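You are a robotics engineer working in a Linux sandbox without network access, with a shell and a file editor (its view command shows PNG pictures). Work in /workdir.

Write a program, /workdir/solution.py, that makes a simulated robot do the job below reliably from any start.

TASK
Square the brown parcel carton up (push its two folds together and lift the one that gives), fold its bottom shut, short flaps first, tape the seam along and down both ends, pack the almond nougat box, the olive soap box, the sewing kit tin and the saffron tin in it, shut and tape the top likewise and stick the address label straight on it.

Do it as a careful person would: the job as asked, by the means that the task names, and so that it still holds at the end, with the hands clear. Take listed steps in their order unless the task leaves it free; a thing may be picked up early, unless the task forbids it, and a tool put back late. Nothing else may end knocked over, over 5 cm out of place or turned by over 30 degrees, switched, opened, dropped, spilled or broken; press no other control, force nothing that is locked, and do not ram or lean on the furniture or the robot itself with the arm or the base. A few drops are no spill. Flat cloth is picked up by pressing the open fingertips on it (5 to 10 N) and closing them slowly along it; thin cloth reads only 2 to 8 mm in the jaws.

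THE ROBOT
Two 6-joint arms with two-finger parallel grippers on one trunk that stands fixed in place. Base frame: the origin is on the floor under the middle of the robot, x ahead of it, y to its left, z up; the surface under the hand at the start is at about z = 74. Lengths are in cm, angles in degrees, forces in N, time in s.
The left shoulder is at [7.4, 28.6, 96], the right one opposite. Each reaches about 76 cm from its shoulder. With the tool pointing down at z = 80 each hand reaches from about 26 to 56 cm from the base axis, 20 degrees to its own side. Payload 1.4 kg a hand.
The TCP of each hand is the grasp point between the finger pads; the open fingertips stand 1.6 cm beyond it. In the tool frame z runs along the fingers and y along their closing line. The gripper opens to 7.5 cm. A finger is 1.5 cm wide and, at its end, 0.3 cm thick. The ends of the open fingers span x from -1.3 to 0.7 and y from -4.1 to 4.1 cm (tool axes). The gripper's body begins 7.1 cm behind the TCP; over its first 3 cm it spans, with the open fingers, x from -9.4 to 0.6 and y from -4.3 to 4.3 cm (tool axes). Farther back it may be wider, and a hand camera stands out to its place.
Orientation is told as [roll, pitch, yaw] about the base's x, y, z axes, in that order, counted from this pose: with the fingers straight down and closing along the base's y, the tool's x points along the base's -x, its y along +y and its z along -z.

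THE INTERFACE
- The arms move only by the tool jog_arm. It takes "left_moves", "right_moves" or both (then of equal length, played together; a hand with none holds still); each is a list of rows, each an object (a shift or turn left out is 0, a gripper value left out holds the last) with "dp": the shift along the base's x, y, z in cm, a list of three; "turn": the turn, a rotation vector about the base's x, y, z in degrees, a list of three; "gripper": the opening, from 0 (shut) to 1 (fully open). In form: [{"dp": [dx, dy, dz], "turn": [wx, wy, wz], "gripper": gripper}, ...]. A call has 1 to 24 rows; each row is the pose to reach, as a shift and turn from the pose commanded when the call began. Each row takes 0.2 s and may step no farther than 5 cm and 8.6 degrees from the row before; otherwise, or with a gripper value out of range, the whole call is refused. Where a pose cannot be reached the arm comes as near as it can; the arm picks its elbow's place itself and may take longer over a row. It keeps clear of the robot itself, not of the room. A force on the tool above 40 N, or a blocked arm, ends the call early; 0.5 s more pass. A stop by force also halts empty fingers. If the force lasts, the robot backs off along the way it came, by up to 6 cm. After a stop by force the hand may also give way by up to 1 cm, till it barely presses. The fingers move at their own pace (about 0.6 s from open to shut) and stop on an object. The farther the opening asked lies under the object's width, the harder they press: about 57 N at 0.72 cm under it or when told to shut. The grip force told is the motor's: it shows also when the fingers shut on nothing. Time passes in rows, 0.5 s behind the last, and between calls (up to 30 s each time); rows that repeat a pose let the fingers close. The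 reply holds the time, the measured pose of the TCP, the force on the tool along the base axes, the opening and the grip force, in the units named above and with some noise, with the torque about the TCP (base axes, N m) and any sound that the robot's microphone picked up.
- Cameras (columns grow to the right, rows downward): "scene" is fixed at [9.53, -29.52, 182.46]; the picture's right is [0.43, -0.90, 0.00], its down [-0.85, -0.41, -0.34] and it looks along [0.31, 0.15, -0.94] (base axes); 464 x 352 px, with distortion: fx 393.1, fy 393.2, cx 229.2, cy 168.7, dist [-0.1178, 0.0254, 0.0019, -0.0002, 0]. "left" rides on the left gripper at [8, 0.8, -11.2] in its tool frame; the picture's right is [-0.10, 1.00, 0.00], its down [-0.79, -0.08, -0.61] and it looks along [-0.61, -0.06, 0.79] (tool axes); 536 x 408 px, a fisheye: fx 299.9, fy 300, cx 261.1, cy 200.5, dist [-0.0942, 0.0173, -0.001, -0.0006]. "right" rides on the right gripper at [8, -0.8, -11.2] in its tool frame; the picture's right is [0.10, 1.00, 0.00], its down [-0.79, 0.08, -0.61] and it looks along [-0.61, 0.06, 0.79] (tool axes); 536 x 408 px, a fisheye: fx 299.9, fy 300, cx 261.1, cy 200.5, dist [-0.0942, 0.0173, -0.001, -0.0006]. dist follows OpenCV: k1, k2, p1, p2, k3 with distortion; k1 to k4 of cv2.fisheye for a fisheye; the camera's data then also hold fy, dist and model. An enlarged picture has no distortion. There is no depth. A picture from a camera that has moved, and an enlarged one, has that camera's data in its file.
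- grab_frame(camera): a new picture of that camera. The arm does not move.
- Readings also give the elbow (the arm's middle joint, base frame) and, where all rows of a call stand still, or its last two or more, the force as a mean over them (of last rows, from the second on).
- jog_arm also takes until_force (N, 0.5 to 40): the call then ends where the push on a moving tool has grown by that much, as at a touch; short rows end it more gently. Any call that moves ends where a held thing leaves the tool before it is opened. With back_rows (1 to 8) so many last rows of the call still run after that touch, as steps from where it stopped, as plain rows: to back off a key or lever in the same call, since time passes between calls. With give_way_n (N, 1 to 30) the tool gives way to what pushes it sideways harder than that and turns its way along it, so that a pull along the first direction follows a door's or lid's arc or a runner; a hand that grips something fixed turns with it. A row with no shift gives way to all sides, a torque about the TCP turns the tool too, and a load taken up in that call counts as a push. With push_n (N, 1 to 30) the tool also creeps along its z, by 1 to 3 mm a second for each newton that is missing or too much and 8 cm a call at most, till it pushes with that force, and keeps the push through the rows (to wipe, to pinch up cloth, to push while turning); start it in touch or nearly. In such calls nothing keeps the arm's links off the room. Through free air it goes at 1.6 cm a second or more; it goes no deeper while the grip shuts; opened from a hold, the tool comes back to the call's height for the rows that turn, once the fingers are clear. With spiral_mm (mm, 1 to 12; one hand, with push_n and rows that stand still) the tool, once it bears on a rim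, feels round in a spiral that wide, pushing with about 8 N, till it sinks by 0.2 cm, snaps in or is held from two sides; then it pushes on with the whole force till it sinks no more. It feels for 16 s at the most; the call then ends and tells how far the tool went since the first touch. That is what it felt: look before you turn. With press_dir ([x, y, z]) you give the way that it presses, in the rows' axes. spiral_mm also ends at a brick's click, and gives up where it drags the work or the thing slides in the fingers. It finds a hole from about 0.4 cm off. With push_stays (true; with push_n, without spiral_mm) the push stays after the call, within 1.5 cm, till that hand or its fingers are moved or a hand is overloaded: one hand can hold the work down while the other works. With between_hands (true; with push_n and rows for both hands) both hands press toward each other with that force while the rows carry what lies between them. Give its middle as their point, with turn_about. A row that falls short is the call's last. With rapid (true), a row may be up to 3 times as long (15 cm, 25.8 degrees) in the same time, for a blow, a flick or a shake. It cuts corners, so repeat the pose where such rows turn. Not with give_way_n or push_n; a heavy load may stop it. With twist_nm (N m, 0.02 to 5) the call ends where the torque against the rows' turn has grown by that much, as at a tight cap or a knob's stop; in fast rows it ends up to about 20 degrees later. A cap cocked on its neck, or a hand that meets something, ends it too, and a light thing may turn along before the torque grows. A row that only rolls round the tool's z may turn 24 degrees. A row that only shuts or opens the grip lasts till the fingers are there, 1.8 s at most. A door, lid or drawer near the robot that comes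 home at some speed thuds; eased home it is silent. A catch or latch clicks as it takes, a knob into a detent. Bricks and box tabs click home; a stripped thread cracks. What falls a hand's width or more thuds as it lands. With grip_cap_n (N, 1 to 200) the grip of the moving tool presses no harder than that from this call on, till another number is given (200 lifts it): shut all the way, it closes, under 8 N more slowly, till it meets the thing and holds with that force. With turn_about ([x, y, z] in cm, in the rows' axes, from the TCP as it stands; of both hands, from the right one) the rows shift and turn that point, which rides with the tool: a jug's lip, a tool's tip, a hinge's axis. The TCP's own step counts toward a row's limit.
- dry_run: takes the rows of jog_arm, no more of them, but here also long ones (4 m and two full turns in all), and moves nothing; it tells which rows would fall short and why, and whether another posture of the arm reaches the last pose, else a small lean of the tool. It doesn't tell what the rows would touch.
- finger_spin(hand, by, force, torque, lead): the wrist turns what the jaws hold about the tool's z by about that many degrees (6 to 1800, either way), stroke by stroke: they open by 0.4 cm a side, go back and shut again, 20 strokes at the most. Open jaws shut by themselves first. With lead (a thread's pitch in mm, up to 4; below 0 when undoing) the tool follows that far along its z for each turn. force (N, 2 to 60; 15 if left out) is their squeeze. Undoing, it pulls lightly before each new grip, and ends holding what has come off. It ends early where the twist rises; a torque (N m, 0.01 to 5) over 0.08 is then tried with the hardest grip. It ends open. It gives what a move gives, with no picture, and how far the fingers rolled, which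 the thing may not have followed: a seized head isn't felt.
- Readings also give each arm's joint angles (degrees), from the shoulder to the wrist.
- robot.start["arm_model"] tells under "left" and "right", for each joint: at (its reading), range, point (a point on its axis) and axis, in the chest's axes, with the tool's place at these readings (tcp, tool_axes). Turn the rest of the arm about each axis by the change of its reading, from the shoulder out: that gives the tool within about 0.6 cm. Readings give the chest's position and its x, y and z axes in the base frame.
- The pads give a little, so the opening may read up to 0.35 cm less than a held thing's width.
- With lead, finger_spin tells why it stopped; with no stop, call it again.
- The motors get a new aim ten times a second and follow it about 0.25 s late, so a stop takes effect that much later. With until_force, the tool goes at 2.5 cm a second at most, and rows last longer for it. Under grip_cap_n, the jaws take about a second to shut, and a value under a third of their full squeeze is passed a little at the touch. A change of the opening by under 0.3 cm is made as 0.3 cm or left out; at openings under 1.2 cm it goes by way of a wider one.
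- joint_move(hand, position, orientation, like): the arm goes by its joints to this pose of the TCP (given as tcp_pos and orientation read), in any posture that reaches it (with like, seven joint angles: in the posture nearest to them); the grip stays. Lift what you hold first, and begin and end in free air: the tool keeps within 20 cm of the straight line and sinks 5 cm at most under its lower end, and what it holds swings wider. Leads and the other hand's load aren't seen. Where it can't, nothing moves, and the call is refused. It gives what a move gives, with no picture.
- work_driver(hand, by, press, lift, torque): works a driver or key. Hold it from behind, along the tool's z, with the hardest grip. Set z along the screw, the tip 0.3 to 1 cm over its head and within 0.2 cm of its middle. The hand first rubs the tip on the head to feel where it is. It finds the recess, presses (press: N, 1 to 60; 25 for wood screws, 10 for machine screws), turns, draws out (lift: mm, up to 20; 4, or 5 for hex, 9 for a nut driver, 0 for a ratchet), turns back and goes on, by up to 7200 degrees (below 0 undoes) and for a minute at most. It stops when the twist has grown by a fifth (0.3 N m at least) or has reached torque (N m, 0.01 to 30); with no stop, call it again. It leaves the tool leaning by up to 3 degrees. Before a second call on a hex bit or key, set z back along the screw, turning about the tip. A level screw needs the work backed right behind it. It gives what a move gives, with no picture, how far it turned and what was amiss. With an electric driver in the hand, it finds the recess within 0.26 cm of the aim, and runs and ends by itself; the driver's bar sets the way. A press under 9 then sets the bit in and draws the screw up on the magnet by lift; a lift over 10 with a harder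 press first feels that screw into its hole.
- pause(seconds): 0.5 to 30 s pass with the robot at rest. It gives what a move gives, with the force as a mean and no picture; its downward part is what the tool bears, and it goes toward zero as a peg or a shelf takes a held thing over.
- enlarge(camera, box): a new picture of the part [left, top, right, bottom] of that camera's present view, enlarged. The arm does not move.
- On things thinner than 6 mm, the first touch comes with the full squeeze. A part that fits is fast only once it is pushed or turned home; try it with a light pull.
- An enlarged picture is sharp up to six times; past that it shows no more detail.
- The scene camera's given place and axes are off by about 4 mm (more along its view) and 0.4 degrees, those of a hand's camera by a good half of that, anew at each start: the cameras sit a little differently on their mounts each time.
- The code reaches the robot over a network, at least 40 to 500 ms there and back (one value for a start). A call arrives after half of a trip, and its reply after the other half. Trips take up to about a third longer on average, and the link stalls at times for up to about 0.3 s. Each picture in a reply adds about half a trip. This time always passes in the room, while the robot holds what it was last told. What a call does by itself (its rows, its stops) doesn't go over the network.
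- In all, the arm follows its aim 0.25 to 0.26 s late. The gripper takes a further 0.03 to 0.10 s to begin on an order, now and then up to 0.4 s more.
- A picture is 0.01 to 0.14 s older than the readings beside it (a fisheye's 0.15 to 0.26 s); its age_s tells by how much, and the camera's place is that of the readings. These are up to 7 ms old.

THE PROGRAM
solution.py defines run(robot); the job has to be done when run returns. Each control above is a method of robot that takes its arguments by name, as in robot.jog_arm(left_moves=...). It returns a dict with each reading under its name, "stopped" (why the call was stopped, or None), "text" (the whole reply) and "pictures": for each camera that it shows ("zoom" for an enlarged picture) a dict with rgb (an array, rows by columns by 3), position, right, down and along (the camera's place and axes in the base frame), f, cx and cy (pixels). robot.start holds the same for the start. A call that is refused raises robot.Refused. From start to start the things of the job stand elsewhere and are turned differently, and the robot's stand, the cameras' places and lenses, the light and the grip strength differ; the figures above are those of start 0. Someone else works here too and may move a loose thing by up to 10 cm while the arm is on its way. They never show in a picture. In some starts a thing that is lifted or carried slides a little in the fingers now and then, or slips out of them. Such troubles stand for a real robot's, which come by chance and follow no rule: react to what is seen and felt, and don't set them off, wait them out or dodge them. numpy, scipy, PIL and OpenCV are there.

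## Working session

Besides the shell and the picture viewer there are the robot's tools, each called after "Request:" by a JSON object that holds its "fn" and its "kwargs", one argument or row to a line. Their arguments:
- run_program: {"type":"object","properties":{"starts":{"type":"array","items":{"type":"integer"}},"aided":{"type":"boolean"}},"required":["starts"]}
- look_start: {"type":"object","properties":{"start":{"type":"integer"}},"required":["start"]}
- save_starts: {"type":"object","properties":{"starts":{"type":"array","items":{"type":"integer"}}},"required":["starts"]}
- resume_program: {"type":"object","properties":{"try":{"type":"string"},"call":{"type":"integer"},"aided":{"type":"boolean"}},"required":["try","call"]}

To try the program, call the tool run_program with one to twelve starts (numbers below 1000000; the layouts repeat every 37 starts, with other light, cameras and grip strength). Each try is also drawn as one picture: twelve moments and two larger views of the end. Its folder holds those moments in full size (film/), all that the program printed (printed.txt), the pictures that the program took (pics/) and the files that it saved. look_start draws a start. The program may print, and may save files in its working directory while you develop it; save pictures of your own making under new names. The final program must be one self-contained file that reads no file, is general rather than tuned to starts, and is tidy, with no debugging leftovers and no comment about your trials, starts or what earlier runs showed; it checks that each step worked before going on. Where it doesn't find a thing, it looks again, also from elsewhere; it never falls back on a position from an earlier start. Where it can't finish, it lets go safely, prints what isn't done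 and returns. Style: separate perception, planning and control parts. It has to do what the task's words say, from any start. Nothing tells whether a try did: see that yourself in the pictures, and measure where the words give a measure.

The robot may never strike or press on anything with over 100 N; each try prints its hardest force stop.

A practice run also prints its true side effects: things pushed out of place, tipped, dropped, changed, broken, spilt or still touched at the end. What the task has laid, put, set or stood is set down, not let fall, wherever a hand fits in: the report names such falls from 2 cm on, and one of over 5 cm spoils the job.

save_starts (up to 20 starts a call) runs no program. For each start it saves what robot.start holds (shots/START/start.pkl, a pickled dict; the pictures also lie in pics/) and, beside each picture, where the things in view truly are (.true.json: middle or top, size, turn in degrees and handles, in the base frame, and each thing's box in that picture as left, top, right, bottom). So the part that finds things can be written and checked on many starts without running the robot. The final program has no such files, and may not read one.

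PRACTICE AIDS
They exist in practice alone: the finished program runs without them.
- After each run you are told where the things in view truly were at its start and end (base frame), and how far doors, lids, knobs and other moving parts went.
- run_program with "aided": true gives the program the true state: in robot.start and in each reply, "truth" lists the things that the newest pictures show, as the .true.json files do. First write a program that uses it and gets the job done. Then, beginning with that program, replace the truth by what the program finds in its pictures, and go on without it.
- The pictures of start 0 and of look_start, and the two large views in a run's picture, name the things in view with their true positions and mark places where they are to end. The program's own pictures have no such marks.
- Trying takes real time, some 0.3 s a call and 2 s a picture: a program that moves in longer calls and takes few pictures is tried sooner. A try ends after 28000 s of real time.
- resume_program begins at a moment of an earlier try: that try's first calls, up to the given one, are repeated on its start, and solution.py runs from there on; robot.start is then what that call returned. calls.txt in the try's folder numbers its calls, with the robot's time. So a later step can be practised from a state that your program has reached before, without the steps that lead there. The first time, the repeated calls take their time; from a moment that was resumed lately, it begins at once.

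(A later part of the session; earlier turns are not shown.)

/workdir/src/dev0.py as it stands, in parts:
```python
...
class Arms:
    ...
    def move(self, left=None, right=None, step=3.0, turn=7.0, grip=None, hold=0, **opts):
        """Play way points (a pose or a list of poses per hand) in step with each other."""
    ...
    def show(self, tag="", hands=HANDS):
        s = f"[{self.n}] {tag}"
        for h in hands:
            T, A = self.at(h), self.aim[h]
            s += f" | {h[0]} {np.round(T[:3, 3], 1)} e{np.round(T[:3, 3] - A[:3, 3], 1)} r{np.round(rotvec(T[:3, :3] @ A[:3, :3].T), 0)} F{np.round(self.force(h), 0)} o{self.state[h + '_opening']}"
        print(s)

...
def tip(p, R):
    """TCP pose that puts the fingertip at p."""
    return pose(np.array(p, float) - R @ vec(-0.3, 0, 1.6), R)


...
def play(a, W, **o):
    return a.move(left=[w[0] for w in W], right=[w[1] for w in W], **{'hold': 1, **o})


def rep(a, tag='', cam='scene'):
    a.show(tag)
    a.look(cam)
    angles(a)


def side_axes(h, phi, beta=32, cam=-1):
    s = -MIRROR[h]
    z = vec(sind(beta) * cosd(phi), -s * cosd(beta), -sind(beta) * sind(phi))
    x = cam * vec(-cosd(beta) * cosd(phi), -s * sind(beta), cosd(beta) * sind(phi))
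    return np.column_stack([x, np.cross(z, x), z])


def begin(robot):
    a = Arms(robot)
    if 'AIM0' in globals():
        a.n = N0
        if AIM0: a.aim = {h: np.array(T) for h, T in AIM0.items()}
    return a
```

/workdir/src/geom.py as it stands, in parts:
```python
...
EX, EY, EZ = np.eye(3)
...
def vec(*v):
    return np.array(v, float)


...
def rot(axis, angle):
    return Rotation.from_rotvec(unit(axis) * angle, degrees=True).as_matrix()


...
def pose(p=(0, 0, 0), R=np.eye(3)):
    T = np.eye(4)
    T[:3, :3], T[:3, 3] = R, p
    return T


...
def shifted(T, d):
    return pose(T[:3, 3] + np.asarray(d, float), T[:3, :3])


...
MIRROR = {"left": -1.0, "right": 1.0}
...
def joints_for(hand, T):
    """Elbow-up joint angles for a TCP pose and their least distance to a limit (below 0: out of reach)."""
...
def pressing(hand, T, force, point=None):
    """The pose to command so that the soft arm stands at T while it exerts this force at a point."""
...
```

```bash
cd /workdir && cat src/geom.py && cat src/dev0.py && cat src/e_square.py && cat mk.sh res.py mont.py
```

```text
import math

import cv2
import numpy as np
from scipy import ndimage, optimize
from scipy.spatial.transform import Rotation

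# ======================================================================================
# Geometry: poses are 4x4 matrices in the base frame, lengths in cm, angles in degrees
# ======================================================================================

TABLE = 74.0
EX, EY, EZ = np.eye(3)
TOOL_DOWN = np.diag([-1.0, 1.0, -1.0])
HANDS = ("left", "right")


def vec(*v):
    return np.array(v, float)


def unit(v):
    return np.asarray(v, float) / np.linalg.norm(v)


def sind(a):
    return np.sin(np.radians(a))


def cosd(a):
    return np.cos(np.radians(a))


def wrap(a, period=360.0):
    return (a + period / 2) % period - period / 2


def rot(axis, angle):
    return Rotation.from_rotvec(unit(axis) * angle, degrees=True).as_matrix()


def from_rotvec(w):
    return Rotation.from_rotvec(w, degrees=True).as_matrix()


def rotvec(R):
    return Rotation.from_matrix(R).as_rotvec(degrees=True)


def pose(p=(0, 0, 0), R=np.eye(3)):
    T = np.eye(4)
    T[:3, :3], T[:3, 3] = R, p
    return T


def inv(T):
    return pose(-T[:3, :3].T @ T[:3, 3], T[:3, :3].T)


def apply(T, points):
    return np.asarray(points, float) @ T[:3, :3].T + T[:3, 3]


def shifted(T, d):
    return pose(T[:3, 3] + np.asarray(d, float), T[:3, :3])


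def turn_about(point, axis, angle):
    R = rot(axis, angle)
    return pose(np.asarray(point, float) - R @ np.asarray(point, float), R)


def blend(A, B, s):
    w = rotvec(B[:3, :3] @ A[:3, :3].T)
    return pose(A[:3, 3] + s * (B[:3, 3] - A[:3, 3]), from_rotvec(s * w) @ A[:3, :3])


def apart(A, B):
    """Distance and angle between two poses."""
    return np.linalg.norm(A[:3, 3] - B[:3, 3]), np.linalg.norm(rotvec(B[:3, :3] @ A[:3, :3].T))


def tool_axes(z, y):
    """Tool orientation with the fingers along z, closing as nearly along y as they can."""
    z = unit(z)
    y = unit(np.asarray(y, float) - z * (z @ np.asarray(y, float)))
    return np.column_stack([np.cross(y, z), y, z])


def down(yaw=0.0, lean=0.0, side=0.0):
    """Fingers down at this yaw; lean swings them away from the camera's side, side to the left."""
    return rot(EZ, yaw) @ rot(EX, side) @ rot(EY, -lean) @ TOOL_DOWN


def yaw_of(v):
    return math.degrees(math.atan2(v[1], v[0]))


def heading(yaw):
    return vec(cosd(yaw), sind(yaw), 0.0)


# ======================================================================================
# Arm kinematics. Joints: base yaw, shoulder, elbow, wrist pitch, wrist yaw, roll
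# ======================================================================================

ARM_FOOT = {"left": vec(6, 30, 96), "right": vec(6, -30, 96)}
MIRROR = {"left": -1.0, "right": 1.0}
JOINT_LOW = vec(-148, -88, 2, -88, 2, -118)
JOINT_HIGH = vec(173, 118, 175, 88, 178, 118)
SHOULDER_OUT, UPPER_ARM, FOREARM, WRIST_LINK = 2.0, 26.4, (24.5, 6.0), 7.4
WRIST_TO_TCP = vec(4.4, 0.0, 16.63)
FLANGE_AXES = np.array([[0.0, 0, 1], [0, 1, 0], [-1, 0, 0]])


def arm_frames(hand, q):
    """Frames at the foot, shoulder, elbow, wrist pitch joint, wrist centre and TCP."""
    m = MIRROR[hand]
    foot = pose(ARM_FOOT[hand], rot(EZ, m * q[0]))
    shoulder = foot @ pose((SHOULDER_OUT, 0, 0), rot(EY, q[1]))
    elbow = shoulder @ pose((0, 0, UPPER_ARM), rot(EY, q[2] - 90))
    pitch = elbow @ pose((FOREARM[0], 0, FOREARM[1]), rot(EY, q[3]))
    wrist = pitch @ pose((WRIST_LINK, 0, 0), rot(EZ, -m * (q[4] - 90)))
    tcp = wrist @ pose(R=rot(EX, m * q[5]) @ FLANGE_AXES) @ pose(WRIST_TO_TCP)
    return foot, shoulder, elbow, pitch, wrist, tcp


def joints_for(hand, T):
    """Elbow-up joint angles for a TCP pose and their least distance to a limit (below 0: out of reach)."""
    m = MIRROR[hand]
    w = T[:3, 3] - T[:3, :3] @ WRIST_TO_TCP - ARM_FOOT[hand]
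    a = math.atan2(w[1], w[0])
    c, s = math.cos(a), math.sin(a)
    R = np.array([[c, s, 0], [-s, c, 0], [0, 0, 1]]) @ T[:3, :3]
    z = R[:, 2]
    swing = math.asin(max(-1.0, min(1.0, z[1])))
    phi = math.atan2(-z[2], z[0])
    if phi < -math.pi / 2:
        phi += 2 * math.pi
    up = vec(math.sin(phi), 0, math.cos(phi))
    roll = math.atan2(R[:, 1] @ up, -R[:, 0] @ up)
    r = math.hypot(w[0], w[1]) - SHOULDER_OUT - WRIST_LINK * math.cos(phi)
    h = w[2] + WRIST_LINK * math.sin(phi)
    fore, d = math.hypot(*FOREARM), math.hypot(r, h)
    spare = UPPER_ARM + fore - d
    bend = math.acos(max(-1.0, min(1.0, (d * d - UPPER_ARM ** 2 - fore ** 2) / (2 * UPPER_ARM * fore))))
    q2 = math.atan2(r, h) - math.atan2(fore * math.sin(bend), UPPER_ARM + fore * math.cos(bend))
    q3 = bend + math.atan2(FOREARM[1], FOREARM[0])
    q = np.degrees([m * a, q2, q3, phi - q2 - q3 + math.pi / 2, math.pi / 2 - m * swing, m * roll])
    return q, min(np.min(q - JOINT_LOW), np.min(JOINT_HIGH - q), spare * 6.0)


def reach(hand, T):
    return joints_for(hand, T)[1]


JOINT_STIFFNESS = vec(80, 80, 80, 10, 10, 10)


def jacobian(hand, q):
    """Maps joint turns (rad) to the TCP's shift (m) and turn (rad)."""
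    m = MIRROR[hand]
    foot, shoulder, elbow, pitch, wrist, tcp = arm_frames(hand, q)
    joints = [(foot, m * EZ), (shoulder, EY), (elbow, EY), (pitch, EY), (wrist, -m * EZ), (wrist, m * EX)]
    J = np.zeros((6, 6))
    for i, (T, a) in enumerate(joints):
        J[3:, i] = T[:3, :3] @ a
        J[:3, i] = np.cross(J[3:, i], tcp[:3, 3] - T[:3, 3]) / 100
    return J


def pressing(hand, T, force, point=None):
    """The pose to command so that the soft arm stands at T while it exerts this force at a point."""
    q = joints_for(hand, T)[0]
    lever = np.zeros(3) if point is None else (np.asarray(point, float) - T[:3, 3]) / 100
    torques = jacobian(hand, q).T @ np.concatenate([force, np.cross(lever, force)])
    return arm_frames(hand, q + np.degrees(torques / JOINT_STIFFNESS))[-1] @ inv(arm_frames(hand, q)[-1]) @ T


class Camera:
    """A picture with its camera model."""

    def __init__(self, data):
        self.rgb = np.asarray(data["rgb"], np.uint8) if "rgb" in data else None
        self.T = pose(data["position"], Rotation.from_matrix(
            np.column_stack([data["right"], data["down"], data["along"]])).as_matrix())
        self.f = vec(data["f"], data.get("fy", data["f"]))
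        self.c = vec(data["cx"], data["cy"])
        self.dist = np.array(data.get("dist", [0.0] * 5), float)
        self.fisheye = data.get("model") == "fisheye"

    def project(self, points):
        p = apply(inv(self.T), points)
        k = self.dist
        if self.fisheye:
            r = np.maximum(np.hypot(p[..., 0], p[..., 1]), 1e-9)
            t = np.minimum(np.arctan2(r, p[..., 2]), 1.6)
            t2 = t * t
            xy = p[..., :2] * (t * (1 + t2 * (k[0] + t2 * (k[1] + t2 * (k[2] + t2 * k[3])))) / r)[..., None]
        else:
            z = np.maximum(p[..., 2], 1e-3)
            x, y = p[..., 0] / z, p[..., 1] / z
            r2 = np.minimum(x * x + y * y, 1.5)
            s = 1 + r2 * (k[0] + r2 * (k[1] + r2 * k[4]))
            xy = np.stack([x * s + 2 * k[2] * x * y + k[3] * (r2 + 2 * x * x),
                           y * s + k[2] * (r2 + 2 * y * y) + 2 * k[3] * x * y], -1)
        return xy * self.f + self.c

    def rays(self, pixels):
        pixels = np.asarray(pixels, float)
        xy = (pixels - self.c) / self.f
        k = self.dist
        if self.fisheye:
            r = np.maximum(np.linalg.norm(xy, axis=-1), 1e-9)
            t = r.copy()
            for _ in range(12):
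                t2 = t * t
                t = np.minimum(r / (1 + t2 * (k[0] + t2 * (k[1] + t2 * (k[2] + t2 * k[3])))), 1.6)
            d = np.concatenate([xy * (np.sin(t) / r)[..., None], np.cos(t)[..., None]], -1)
        else:
            K = np.eye(3)
            xy = cv2.undistortPoints(xy.reshape(-1, 1, 2), K, k).reshape(xy.shape)
            d = np.concatenate([xy, np.ones_like(xy[..., :1])], -1)
            d /= np.linalg.norm(d, axis=-1, keepdims=True)
        return d @ self.T[:3, :3].T

    def on_plane(self, pixels, z):
        d = self.rays(pixels)
        return self.T[:3, 3] + d * ((z - self.T[2, 3]) / d[..., 2])[..., None]


class Arms:
    def __init__(self, robot):
        self.robot = robot
        self.state = robot.start
        self.aim = {h: self.at(h) for h in HANDS}
        self.n = 0
        self.log = []

    def at(self, hand):
        R = Rotation.from_euler("xyz", self.state[hand + "_orientation"], degrees=True).as_matrix()
        return pose(self.state[hand + "_tcp_pos"], R @ TOOL_DOWN)

    def q(self, hand):
        return np.delete(np.array(self.state[hand + "_joint angles"], float), 2)

    def force(self, hand):
        return np.array(self.state[hand + "_ft_force"], float)

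    def call(self, name, **args):
        reply = getattr(self.robot, name)(**args)
        self.n += 1
        self.state = {**self.state, **reply}
        return reply

    def look(self, cam):
        return Camera(self.call("grab_frame", camera=cam)["pictures"][cam])

    def zoom(self, cam, box):
        return Camera(self.call("enlarge", camera=cam, box=[int(b) for b in box])["pictures"]["zoom"])

    def zoom_at(self, P, r):
        if not hasattr(self, 'scene'): self.scene = self.look('scene')
        s = self.scene
        u, v = s.project(np.array(P, float))
        k = r * s.f[0] / np.linalg.norm(np.array(P) - s.T[:3, 3])
        return self.zoom("scene", [max(0, u - k), max(0, v - k * .76), min(464, u + k), min(352, v + k * .76)])

    def move(self, left=None, right=None, step=3.0, turn=7.0, grip=None, hold=0, **opts):
        """Play way points (a pose or a list of poses per hand) in step with each other."""
        ways = {h: [w] if isinstance(w, np.ndarray) else list(w) for h, w in zip(HANDS, (left, right)) if w is not None}
        count = max(len(w) for w in ways.values())
        rows = {h: [] for h in ways}
        last = {h: self.aim[h] for h in ways}
        for i in range(count):
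            goal = {h: w[min(i, len(w) - 1)] for h, w in ways.items()}
            n = max(1, *(math.ceil(max(d / step, a / turn) - 1e-6) for d, a in (apart(last[h], goal[h]) for h in ways)))
            for h in ways:
                rows[h] += [blend(last[h], goal[h], (k + 1) / n) for k in range(n)]
            last = goal
        for h in ways:
            rows[h] += [last[h]] * hold
            m = min(reach(h, T) for T in rows[h])
            if m < 0: print("  !! out of reach", h, round(m, 1), [np.round(joints_for(h, T)[0]) for T in rows[h] if reach(h, T) == m][0])
        total = len(next(iter(rows.values())))
        for k in range(0, total, 24):
            args = {}
            for h in ways:
                A = self.aim[h]
                args[h + "_moves"] = [dict(dp=(T[:3, 3] - A[:3, 3]).tolist(), turn=rotvec(T[:3, :3] @ A[:3, :3].T).tolist(),
                                           **({} if not grip or h not in grip else {"gripper": float(grip[h]) / 7.5}))
                                      for T in rows[h][k:k + 24]]
            reply = self.call("jog_arm", **args, **opts)
            if reply["stopped"]:
                print("  stopped:", self.n, reply["stopped"])
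                for h in ways:
                    self.aim[h] = self.at(h)
                return reply["stopped"]
            for h in ways:
                self.aim[h] = rows[h][k:k + 24][-1]
            self.log.append((self.n, dict(self.aim), {k: v for k, v in self.state.items() if k not in ("pictures", "text", "arm_model")}))
            import pickle; pickle.dump(self.log, open("log.pkl", "wb"))
        return None

    def go(self, hand, T, grip=None, **opts):
        return self.move(**{hand: T}, grip=None if grip is None else {hand: grip}, **opts)

    def grip(self, hand, w, **opts):
        return self.go(hand, self.aim[hand], grip=w, **opts)

    def show(self, tag="", hands=HANDS):
        s = f"[{self.n}] {tag}"
        for h in hands:
            T, A = self.at(h), self.aim[h]
            s += f" | {h[0]} {np.round(T[:3, 3], 1)} e{np.round(T[:3, 3] - A[:3, 3], 1)} r{np.round(rotvec(T[:3, :3] @ A[:3, :3].T), 0)} F{np.round(self.force(h), 0)} o{self.state[h + '_opening']}"
        print(s)

    def truth(self):
        return {t["name"].replace("brown parcel carton ", ""): t for t in self.state.get("truth", [])}


np.set_printoptions(suppress=True, linewidth=200)


def angles(a, tag=""):
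    T = a.truth()
    print(f"[{a.n}] {tag}", {k.replace(" flap", "").replace("bottom", "b").replace("top", "t"): t["now"] for k, t in T.items() if "now" in t},
          T.get("inside", {}).get("top"), T.get("inside", {}).get("yaw"))


def tip(p, R):
    """TCP pose that puts the fingertip at p."""
    return pose(np.array(p, float) - R @ vec(-0.3, 0, 1.6), R)


def P(h, p, R, F=(0, 0, 0)):
    return pressing(h, tip(p, R), np.array(F, float), p)


def play(a, W, **o):
    return a.move(left=[w[0] for w in W], right=[w[1] for w in W], **{'hold': 1, **o})


def rep(a, tag='', cam='scene'):
    a.show(tag)
    a.look(cam)
    angles(a)


def side_axes(h, phi, beta=32, cam=-1):
    s = -MIRROR[h]
    z = vec(sind(beta) * cosd(phi), -s * cosd(beta), -sind(beta) * sind(phi))
    x = cam * vec(-cosd(beta) * cosd(phi), -s * sind(beta), cosd(beta) * sind(phi))
    return np.column_stack([x, np.cross(z, x), z])


def begin(robot):
    a = Arms(robot)
    if 'AIM0' in globals():
        a.n = N0
        if AIM0: a.aim = {h: np.array(T) for h, T in AIM0.items()}
    return a
def square(a, L0=vec(46,16.5,74), yaw0=0, X=43, YL=8.5):
    u0=heading(yaw0-90)
    RL,RR=down(yaw0,8,0),down(yaw0,8,0)
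    a.move(left=tip(L0-1.5*u0+10*EZ,RL),right=tip(L0+42*u0+10*EZ,RR),grip={'left':0,'right':0},hold=1)
    a.move(left=tip(L0-1.5*u0-.5*EZ,RL),right=tip(L0+42*u0-.5*EZ,RR),hold=1,step=1.5)
    def flat(s,f,h,lean):
        yaw=yaw0*(1-s); L=L0+s*(vec(X,YL+2,74)-L0); e=unit(heading(yaw-90)*41+h*EZ)
        return P('left',L-.4*e,down(yaw,8,-lean),f*e-1.5*EZ),P('right',L+41.5*e,down(yaw,8,0),-f*e)
    play(a,[flat(0,0,0,0),flat(0,8,0,0),flat(0,8,5,0)]+[flat(s,8,5,32*s*s) for s in (.25,.5,.75,1)],step=1.5); rep(a,'carried')
    play(a,[flat(1,f,5,32) for f in (15,23)],step=1.5,hold=3); rep(a,'pushed')
    def sq(t,f):
        L=vec(X,YL+2*max(0,1-t/60),74); c=L+vec(0,-24-17*cosd(t),17*sind(t)); e=unit(c-L)
        return P('left',L+.4*EY,down(0,8,-32-max(0,t-60)*.4),f*e-1.5*EZ),P('right',c-.5*EY-1.2*EZ,down(0,8+t*.1,t*.1),-f*e)
    play(a,[sq(t,f) for t,f in ((20,20),(25,15),(30,10),(40,6),(50,4))],step=1.5); rep(a,'50')
    play(a,[sq(t,3) for t in range(55,116,5)]); rep(a,'115')
    play(a,[sq(t,1) for t in range(110,89,-5)]); rep(a,'90')
#!/bin/bash
# experiment build: geom + dev0 + stdin
cat /workdir/src/geom.py /workdir/src/dev0.py "$@" - > /workdir/solution.py
python3 -m py_compile /workdir/solution.py
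import sys,glob,pickle
# res.py run call -> prints code that restores the commanded poses
run=sorted(glob.glob(f'/workdir/runs/{sys.argv[1]}*'))[-1]; n=int(sys.argv[2])
L=[e for e in pickle.load(open(run+'/log.pkl','rb')) if e[0]<=n]
print(f"N0={n}\nAIM0=",{h:T.round(6).tolist() for h,T in L[-1][1].items()} if L else None)
import sys,glob,cv2,numpy as np
# mont.py run pattern cols scale [first last]
run=sorted(glob.glob(f'/workdir/runs/*{sys.argv[1]}*'))[-1] if sys.argv[1]!='-' else sorted(glob.glob('/workdir/runs/*'))[-1]
fs=sorted(f for p in sys.argv[2].split(',') for f in glob.glob(f'{run}/{p}'))
cols=int(sys.argv[3]); sc=float(sys.argv[4])
if len(sys.argv)>5: fs=eval('fs['+sys.argv[5]+']') if ':' in sys.argv[5] else [fs[int(i)] for i in sys.argv[5].split(',')]
W,H=int(464*sc),int(352*sc)
ims=[]
for f in fs:
    im=cv2.resize(cv2.imread(f),(W,H),interpolation=cv2.INTER_CUBIC if sc>1 else cv2.INTER_AREA)
    cv2.putText(im,f.split('/')[-1][:-4],(3,14),0,0.5,(0,255,255),1); ims.append(im)
while len(ims)%cols: ims.append(np.zeros((H,W,3),np.uint8))
cv2.imwrite('/workdir/v/m.png',np.vstack([np.hstack(ims[i:i+cols]) for i in range(0,len(ims),cols)]))
print(run,len(fs))
```

```bash
cd /workdir && ls runs shots/7 shots/7/pics v | head -100; cat shots/7/pics/000_scene.true.json | head -150
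```

```text
runs:
003_start7
004_start20
004_start7
005_start7
006_start7
007_start7
008_start7
009_start7
010_start7
011_start7
012_start7
013_start7
014_start7
015_start7

shots/7:
pics
start.pkl

shots/7/pics:
000_left.json
000_left.png
000_left.true.json
000_right.json
000_right.png
000_right.true.json
000_scene.json
000_scene.png
000_scene.true.json

v:
004_start20.png
004_start7.png
m.png
m0.png
m1.png
m12.png
m18.png
m6.png
s0.png
{"time_s": 0.0, "things": [{"name": "brown parcel carton", "centre": [46.0, 4.5, 74.2], "size": [24.0, 10.1, 0.4], "yaw": -90.0, "tilt": 0, "foot_top_z": [74.0, 74.3]}, {"name": "almond nougat box", "centre": [60.4, -43.7, 75.3], "size": [5.0, 12.5, 2.6], "yaw": -1.0, "tilt": 0, "foot_top_z": [74.0, 76.6], "box": [332, 180, 379, 219]}, {"name": "brown parcel carton inside", "top": [41.5, 4.5, 82.8], "size": [22.8, 15.8], "yaw": -90.0}, {"name": "olive soap box", "centre": [39.0, -31.2, 75.7], "size": [5.4, 8.5, 3.4], "yaw": -88.0, "tilt": 0, "foot_top_z": [74.0, 77.4], "box": [266, 218, 298, 255]}, {"name": "sewing kit tin", "centre": [51.2, -30.5, 75.2], "size": [5.6, 9.2, 2.4], "yaw": -71.0, "tilt": 0, "foot_top_z": [74.0, 76.4], "box": [289, 183, 314, 218]}, {"name": "saffron tin", "centre": [36.4, -46.7, 75.2], "size": [4.6, 6.6, 2.4], "yaw": -98.0, "tilt": 0, "foot_top_z": [74.0, 76.4], "box": [309, 261, 336, 289]}, {"name": "address label", "centre": [50.5, 42.5, 81.5], "size": [7.6, 11.4, 0.0], "yaw": -90.0, "tilt": 0, "foot_top_z": [81.4, 81.6], "box": [79, 47, 122, 86]}, {"name": "drawer front panel", "centre": [38.3, -70.0, 77.6], "size": [19.0, 2.4, 7.2], "yaw": -90.0, "tilt": 0, "foot_top_z": [74.0, 81.2]}, {"name": "softener insert", "centre": [42.5, -53.6, 75.9], "size": [4.3, 9.0, 3.8], "yaw": -87.0, "tilt": 0, "foot_top_z":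 [74.0, 77.8], "box": [339, 252, 372, 289]}, {"name": "label feeder", "centre": [53.1, 42.5, 77.7], "size": [12.0, 11.8, 7.5], "yaw": -90.0, "tilt": 0, "foot_top_z": [74.0, 81.5], "box": [81, 37, 138, 92]}, {"name": "liquid detergent gate", "centre": [55.0, -54.0, 76.8], "size": [6.9, 1.6, 5.6], "yaw": -85.0, "tilt": 0, "foot_top_z": [74.0, 79.6], "box": [364, 225, 392, 243]}, {"name": "red tape gun", "centre": [49.4, 26.5, 76.9], "size": [30.7, 12.5, 5.8], "yaw": 0.0, "tilt": 0, "foot_top_z": [74.0, 79.8], "handles": [[40.0, 24.8, 76.9]], "box": [112, 68, 187, 146]}, {"name": "soap drawer body", "centre": [54.6, -70.0, 76.4], "size": [17.0, 20.7, 4.8], "yaw": -90.0, "tilt": 0, "foot_top_z": [74.0, 78.8], "box": [381, 218, 468, 301]}, {"name": "bleach insert", "centre": [41.5, -85.9, 75.9], "size": [4.3, 6.6, 3.8], "yaw": -94.0, "tilt": 0, "foot_top_z": [74.0, 77.8], "box": [441, 324, 466, 354]}, {"name": "brown parcel carton left bottom flap", "centre": [37.0, 8.0, 74.9], "handles": [[33.5, 5.3, 75.0]], "moves": "turns", "axis": [0.0, -1.0, 0.03], "pivot": [41.3, 8.0, 74.9], "now": 0.0, "shut_open": [90.0, 0.0], "box": [136, 142, 197, 195]}, {"name": "brown parcel carton left wall", "centre": [46.0, 8.0, 74.9], "moves": "turns", "axis": [-1.0, 0.0, 0.0], "pivot": [46.0, -0.5, 75.0], "now": 2.0, "shut_open": [90.0, 0.0], "box": [153, 117, 216, 171]}]}
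```

View /workdir/start0/pics/000_scene.png

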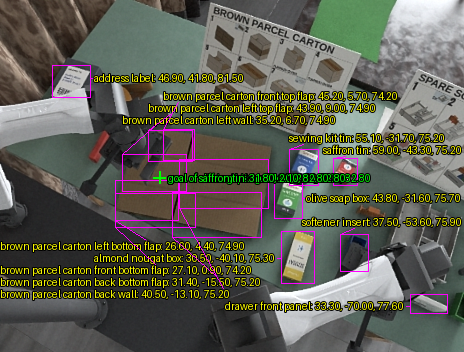

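```bash
cd /workdir && ls runs/015_start7 runs/015_start7/pics runs/015_start7/film runs/004_start7/pics runs/004_start20/pics runs/003_start7/pics; cat runs/015_start7/calls.txt; cat runs/015_start7/printed.txt
```

```text
runs/003_start7/pics:
000_left.json
000_left.png
000_right.json
000_right.png
000_scene.json
000_scene.png

runs/004_start20/pics:
000_left.json
000_left.png
000_right.json
000_right.png
000_scene.json
000_scene.png
001_zoom.json
001_zoom.png
002_zoom.json
002_zoom.png
003_zoom.json
003_zoom.png
004_zoom.json
004_zoom.png
005_zoom.json
005_zoom.png
006_zoom.json
006_zoom.png

runs/004_start7/pics:
000_left.json
000_left.png
000_right.json
000_right.png
000_scene.json
000_scene.png
001_zoom.json
001_zoom.png
002_zoom.json
002_zoom.png
003_zoom.json
003_zoom.png
004_zoom.json
004_zoom.png
005_zoom.json
005_zoom.png
006_zoom.json
006_zoom.png

runs/015_start7:
calls.txt
film
film.png
log.pkl
pics
printed.txt
solution.py

runs/015_start7/film:
00_0s.png
01_6s.png
02_6s.png
03_10s.png
04_12s.png
05_15s.png
06_15s.png
07_19s.png
08_20s.png
09_22s.png
10_22s.png
11_22s.png

runs/015_start7/pics:
000_left.json
000_left.png
000_right.json
000_right.png
000_scene.json
000_scene.png
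005_scene.json
005_scene.png
007_scene.json
007_scene.png
009_scene.json
009_scene.png
011_scene.json
011_scene.png
013_scene.json
013_scene.png
015_scene.json
015_scene.png
1 3.4 s jog_arm
2 5.5 s jog_arm
3 9.7 s jog_arm
4 9.8 s grab_frame
5 12.2 s jog_arm
6 12.2 s grab_frame
7 15.1 s jog_arm
8 15.1 s grab_frame
9 18.5 s jog_arm
10 18.6 s grab_frame
11 20.4 s jog_arm
12 20.5 s grab_frame
13 22.3 s jog_arm
14 22.4 s grab_frame
[3] carried | l [43.6 12.  75.9] e[ 1.3  3.3 -0.8] r[ 7. -2.  3.] F[-2.  8.  4.] o0.0 | r [ 42.1 -28.9  80.4] e[-0.  -2.1 -0.2] r[-5.  0. -1.] F[-4. -5. -0.] o0.0
[4]  {'right wall': 2.1, 'left wall': 2.1, 'back wall': 177.9, 'right b': -0.0, 'left b': 0.0, 'left t': 0.0, 'back b': 0.0, 'front b': 0.1, 'back t': 0.0} [39.2, 1.0, 84.1] -93.0
[5] pushed | l [43.4 11.  76.2] e[ 2.1  7.9 -4.8] r[19. -1. 10.] F[-1. 21. -0.] o0.0 | r [ 42.  -28.5  80.7] e[ 1.2 -8.6 -0.8] r[-20.  -3.  -3.] F[  0. -18.   4.] o0.0
[6]  {'left wall': 18.9, 'right wall': 18.9, 'back wall': 161.1, 'left b': -0.0, 'right b': -0.0, 'left t': -0.0, 'back b': -0.0, 'back t': -0.0, 'front b': 0.5} [39.0, -0.6, 82.9] -92.0
[7] 50 | l [43.4 10.5 75.9] e[ 0.9  2.  -0.2] r[ 3. -1.  2.] F[-1.  7.  3.] o0.0 | r [ 41.9 -27.2  86.7] e[-0.2 -2.2 -0.4] r[-4.  0. -1.] F[ 0. -4. -2.] o0.0
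[8]  {'left wall': 36.8, 'right wall': 36.8, 'left b': -0.0, 'back wall': 143.2, 'left t': -0.0, 'right b': -0.0, 'back b': -0.0, 'front b': 0.5, 'back t': -0.0} [38.9, -1.2, 83.2] -93.0
[9] 115 | l [43.2 10.4 75.5] e[0.8 0.9 0. ] r[ 2. -1.  1.] F[-2.  2.  2.] o0.0 | r [41.8 -9.  89.6] e[ 0.  -0.8  0.3] r[-1.  0. -0.] F[-0. -1.  2.] o0.0
[10]  {'right wall': 115.4, 'left wall': 115.4, 'right b': -0.0, 'left b': -0.0, 'left t': -0.0, 'right t': -0.1, 'back wall': 64.6, 'front b': 0.5, 'back b': -0.0} [38.6, -2.5, 83.1] -93.0
[11] 90 | l [43.3 10.1 75.6] e[1.  0.2 0.7] r[-2. -2.  1.] F[1. 3. 2.] o0.0 | r [ 42.1 -16.   90.8] e[-0.  -0.2 -0.4] r[-1.  0. -0.] F[-2. -1. -1.] o0.0
[12]  {'right wall': 88.3, 'left wall': 88.3, 'right b': -0.0, 'left b': -0.0, 'left t': -0.0, 'back wall': 91.7, 'back b': -0.0, 'front b': 0.5, 'back t': -0.0} [38.8, -2.6, 83.0] -93.0
[13] left off | l [41.9 14.  84.3] e[-0.4  0.1 -0.6] r[ 1.  1. -0.] F[-1.  1. -1.] o0.0 | r [ 42.1 -16.1  90.8] e[-0.  -0.2 -0.4] r[-1.  0. -0.] F[ 2.  1. -1.] o0.0
[14]  {'right wall': 90.3, 'left wall': 90.3, 'right b': -0.0, 'left b': -0.0, 'left t': -0.0, 'back wall': 89.7, 'back b': -0.0, 'front b': 0.5, 'back t': -0.0} [38.0, -1.2, 87.5] -92.0
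```

```bash
cd /workdir && python3 mont.py 004_start7 'pics/*zoom.png' 3 1.0
```

```text
/workdir/runs/004_start7 6
```

View /workdir/v/m.png

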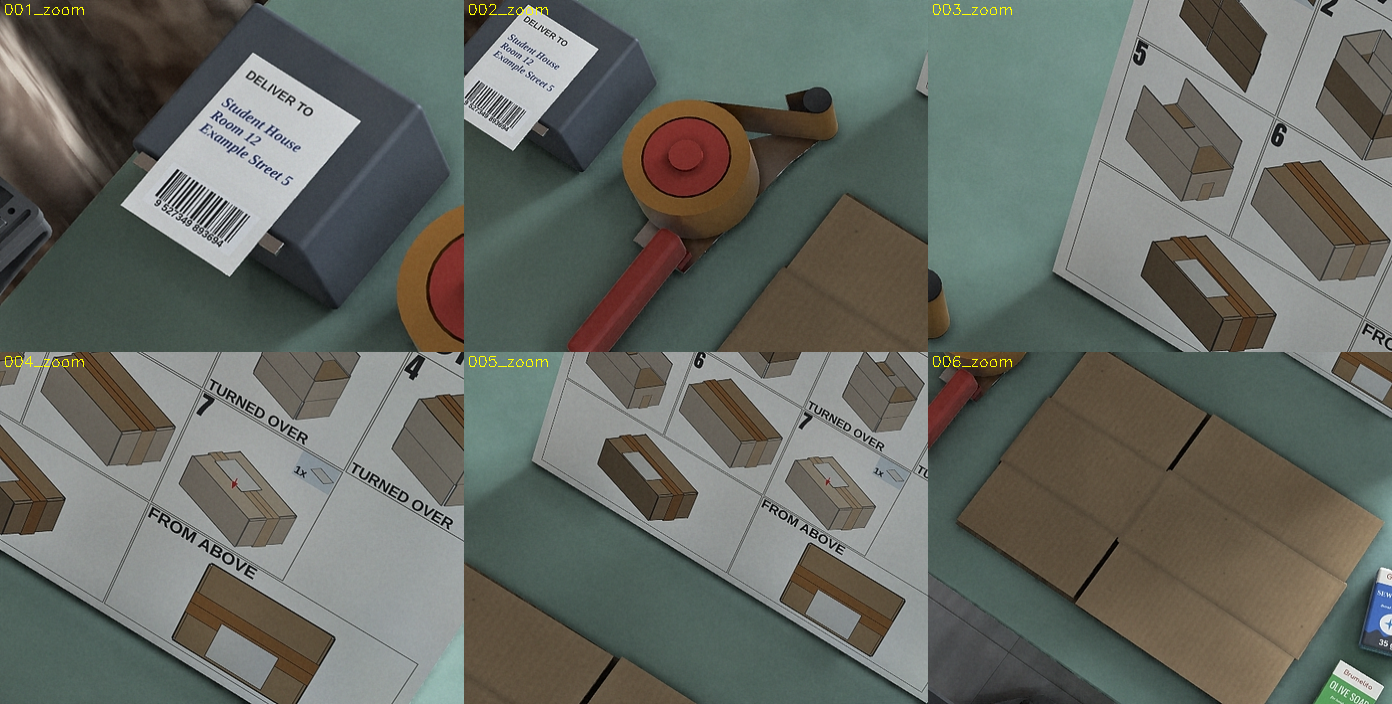

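```bash
cd /workdir && cat > /tmp/t1.py <<'EOF'
exec(open('/workdir/src/geom.py').read()); exec(open('/workdir/src/dev0.py').read())
for cam in (-1,1):
  for beta in (25,32,40):
    print('cam',cam,'beta',beta)
    for h,y in (('left',9.5),('right',-15.2)):
        s=''
        for phi,x,z in ((30,43,85),(30,41,93),(75,41,93),(120,42,93),(120,43,88)):
            q,m=joints_for(h,tip((x,y,z),side_axes(h,phi,beta,cam)))
            s+=f' {np.round(q).astype(int)} {m:.0f} |'
        print('  ',h,s)
EOF
python3 /tmp/t1.py
```

```text
cam -1 beta 25
   left  [ 12  33 151 -72  36 -80] 16 | [ 13   6 154 -49  37 -79] 21 | [ 10   9 123  15  29 -70] 27 | [  8  41  76  76  22 -72] 12 | [  8  47  78  69  22 -72] 19 |
   right  [  0  29 151 -61  25 -90] 23 | [  0   3 153 -36  25 -90] 22 | [  0  12 117  36  25 -90] 23 | [  0  45  71  94  25 -90] -6 | [  0  51  72  87  25 -90] 1 |
cam -1 beta 32
   left  [ 16  29 153 -71  46 -79] 17 | [ 17   1 155 -46  47 -79] 20 | [ 13   7 120  20  37 -69] 35 | [ 10  43  69  82  28 -72] 6 | [  9  49  71  75  28 -73] 13 |
   right  [  3  26 155 -64  35 -87] 20 | [  4  -2 156 -37  35 -87] 19 | [  3   8 117  35  33 -85] 31 | [  2  46  66  96  31 -87] -8 | [  2  51  67  88  31 -87] -0 |
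cam -1 beta 40
   left  [ 21  26 155 -69  59 -78] 19 | [ 23  -3 156 -42  60 -77] 19 | [ 16   6 117  25  47 -68] 45 | [ 12  47  60  89  35 -72] -1 | [ 12  51  63  82  35 -72] 6 |
   right  [  8  23 158 -65  47 -84] 17 | [  9  -7 158 -35  48 -84] 17 | [  6   6 117  36  42 -81] 37 | [  5  48  59  98  38 -84] -10 | [  4  52  62  91  38 -84] -3 |
cam 1 beta 25
   left  [  4  45 134 -63  28  94] 24 | [  4  24 141 -48  29  94] 24 | [  4  23 122  12  26  98] 20 | [ 3 41 93 69 23 97] 19 | [ 3 49 92 63 24 97] 21 |
   right  [ -6  43 133 -47  20  81] 18 | [ -6  22 138 -31  20  81] 18 | [ -6  27 115  36  24  76] 22 | [-5 45 88 86 28 80] 2 | [-5 53 86 79 28 81] 9 |
cam 1 beta 32
   left  [  5  41 139 -64  37  94] 24 | [  6  18 145 -47  37  95] 23 | [  5  19 122  17  34  99] 19 | [ 4 41 88 75 30 97] 13 | [ 4 49 87 68 30 97] 20 |
   right  [ -5  39 138 -53  28  84] 26 | [ -5  17 143 -35  27  84] 25 | [ -5  22 116  35  31  81] 29 | [-4 45 84 87 34 84] 1 | [-4 52 83 81 34 84] 7 |
cam 1 beta 40
   left  [  8  37 145 -65  47  95] 23 | [  8  12 149 -45  47  95] 23 | [  7  15 121  22  42 100] 18 | [ 6 42 81 81 37 98] 7 | [ 5 49 81 74 38 98] 14 |
   right  [ -3  35 144 -57  37  87] 31 | [ -4  11 148 -36  37  87] 27 | [ -3  17 117  35  39  85] 33 | [-3 44 78 90 41 87] -2 | [-2 51 78 83 41 87] 5 |
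```

```bash
cd /workdir && python3 res.py 015 12 > /tmp/r.py && cat > src/e_tip.py <<'EOF'
def edge(p, R):
    """TCP pose that puts the camera-side corner of the fingertips' middle at p."""
    return pose(np.array(p, float) - R @ vec(0.5, 0, 1.6), R)

def side(h, c, half, phi, F, beta=28, yaw=0):
    s = -MIRROR[h]; Z = rot(EZ, yaw)
    p = np.array(c, float) + Z @ vec(0, s * half, 0)
    return pressing(h, edge(p, Z @ side_axes(h, phi, beta, 1)), Z @ vec(0, -s * F, 0), p)

def both(c, phi, F, half=12.35, yaw=0):
    return side('left', c, half, phi, F, yaw=yaw), side('right', c, half, phi, F, yaw=yaw)
EOF
./mk.sh src/e_tip.py /tmp/r.py <<'EOF'
def run(robot):
    a=begin(robot)
    c=vec(43,-2.8,84.5)
    a.move(right=[side('right',c+3*EZ,12.35,20,1)],hold=1); a.show()
    a.move(right=[side('right',c,12.35,20,1)],grip={'right':7.5},hold=3,step=1); rep(a,'right side')
    a.move(left=[shifted(a.aim['left'],(0,4,0))],hold=2,step=1); rep(a,'left out')
    a.move(left=[shifted(a.aim['left'],(0,0,6)),side('left',c+EZ,15.5,20,0)],grip={'left':7.5},hold=1); rep(a,'left up')
    play(a,[both(c,20,0),both(c,20,10)],step=1,hold=2); rep(a,'squeezed')
    c2=vec(41,-2.8,93)
    play(a,[both(c2,20,10)],step=1.5,hold=2); rep(a,'lifted')
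    play(a,[both(c2,p,10) for p in range(25,111,5)],hold=2); rep(a,'tipped')
    play(a,[both(vec(43.5,-2.8,87.7),110,10)],step=1,hold=2); rep(a,'down')
    play(a,[both(vec(43.5,-2.8,87.7),110,0,13.5)],step=1,hold=2); rep(a,'loose')
EOF
```

```text
(no output)
```

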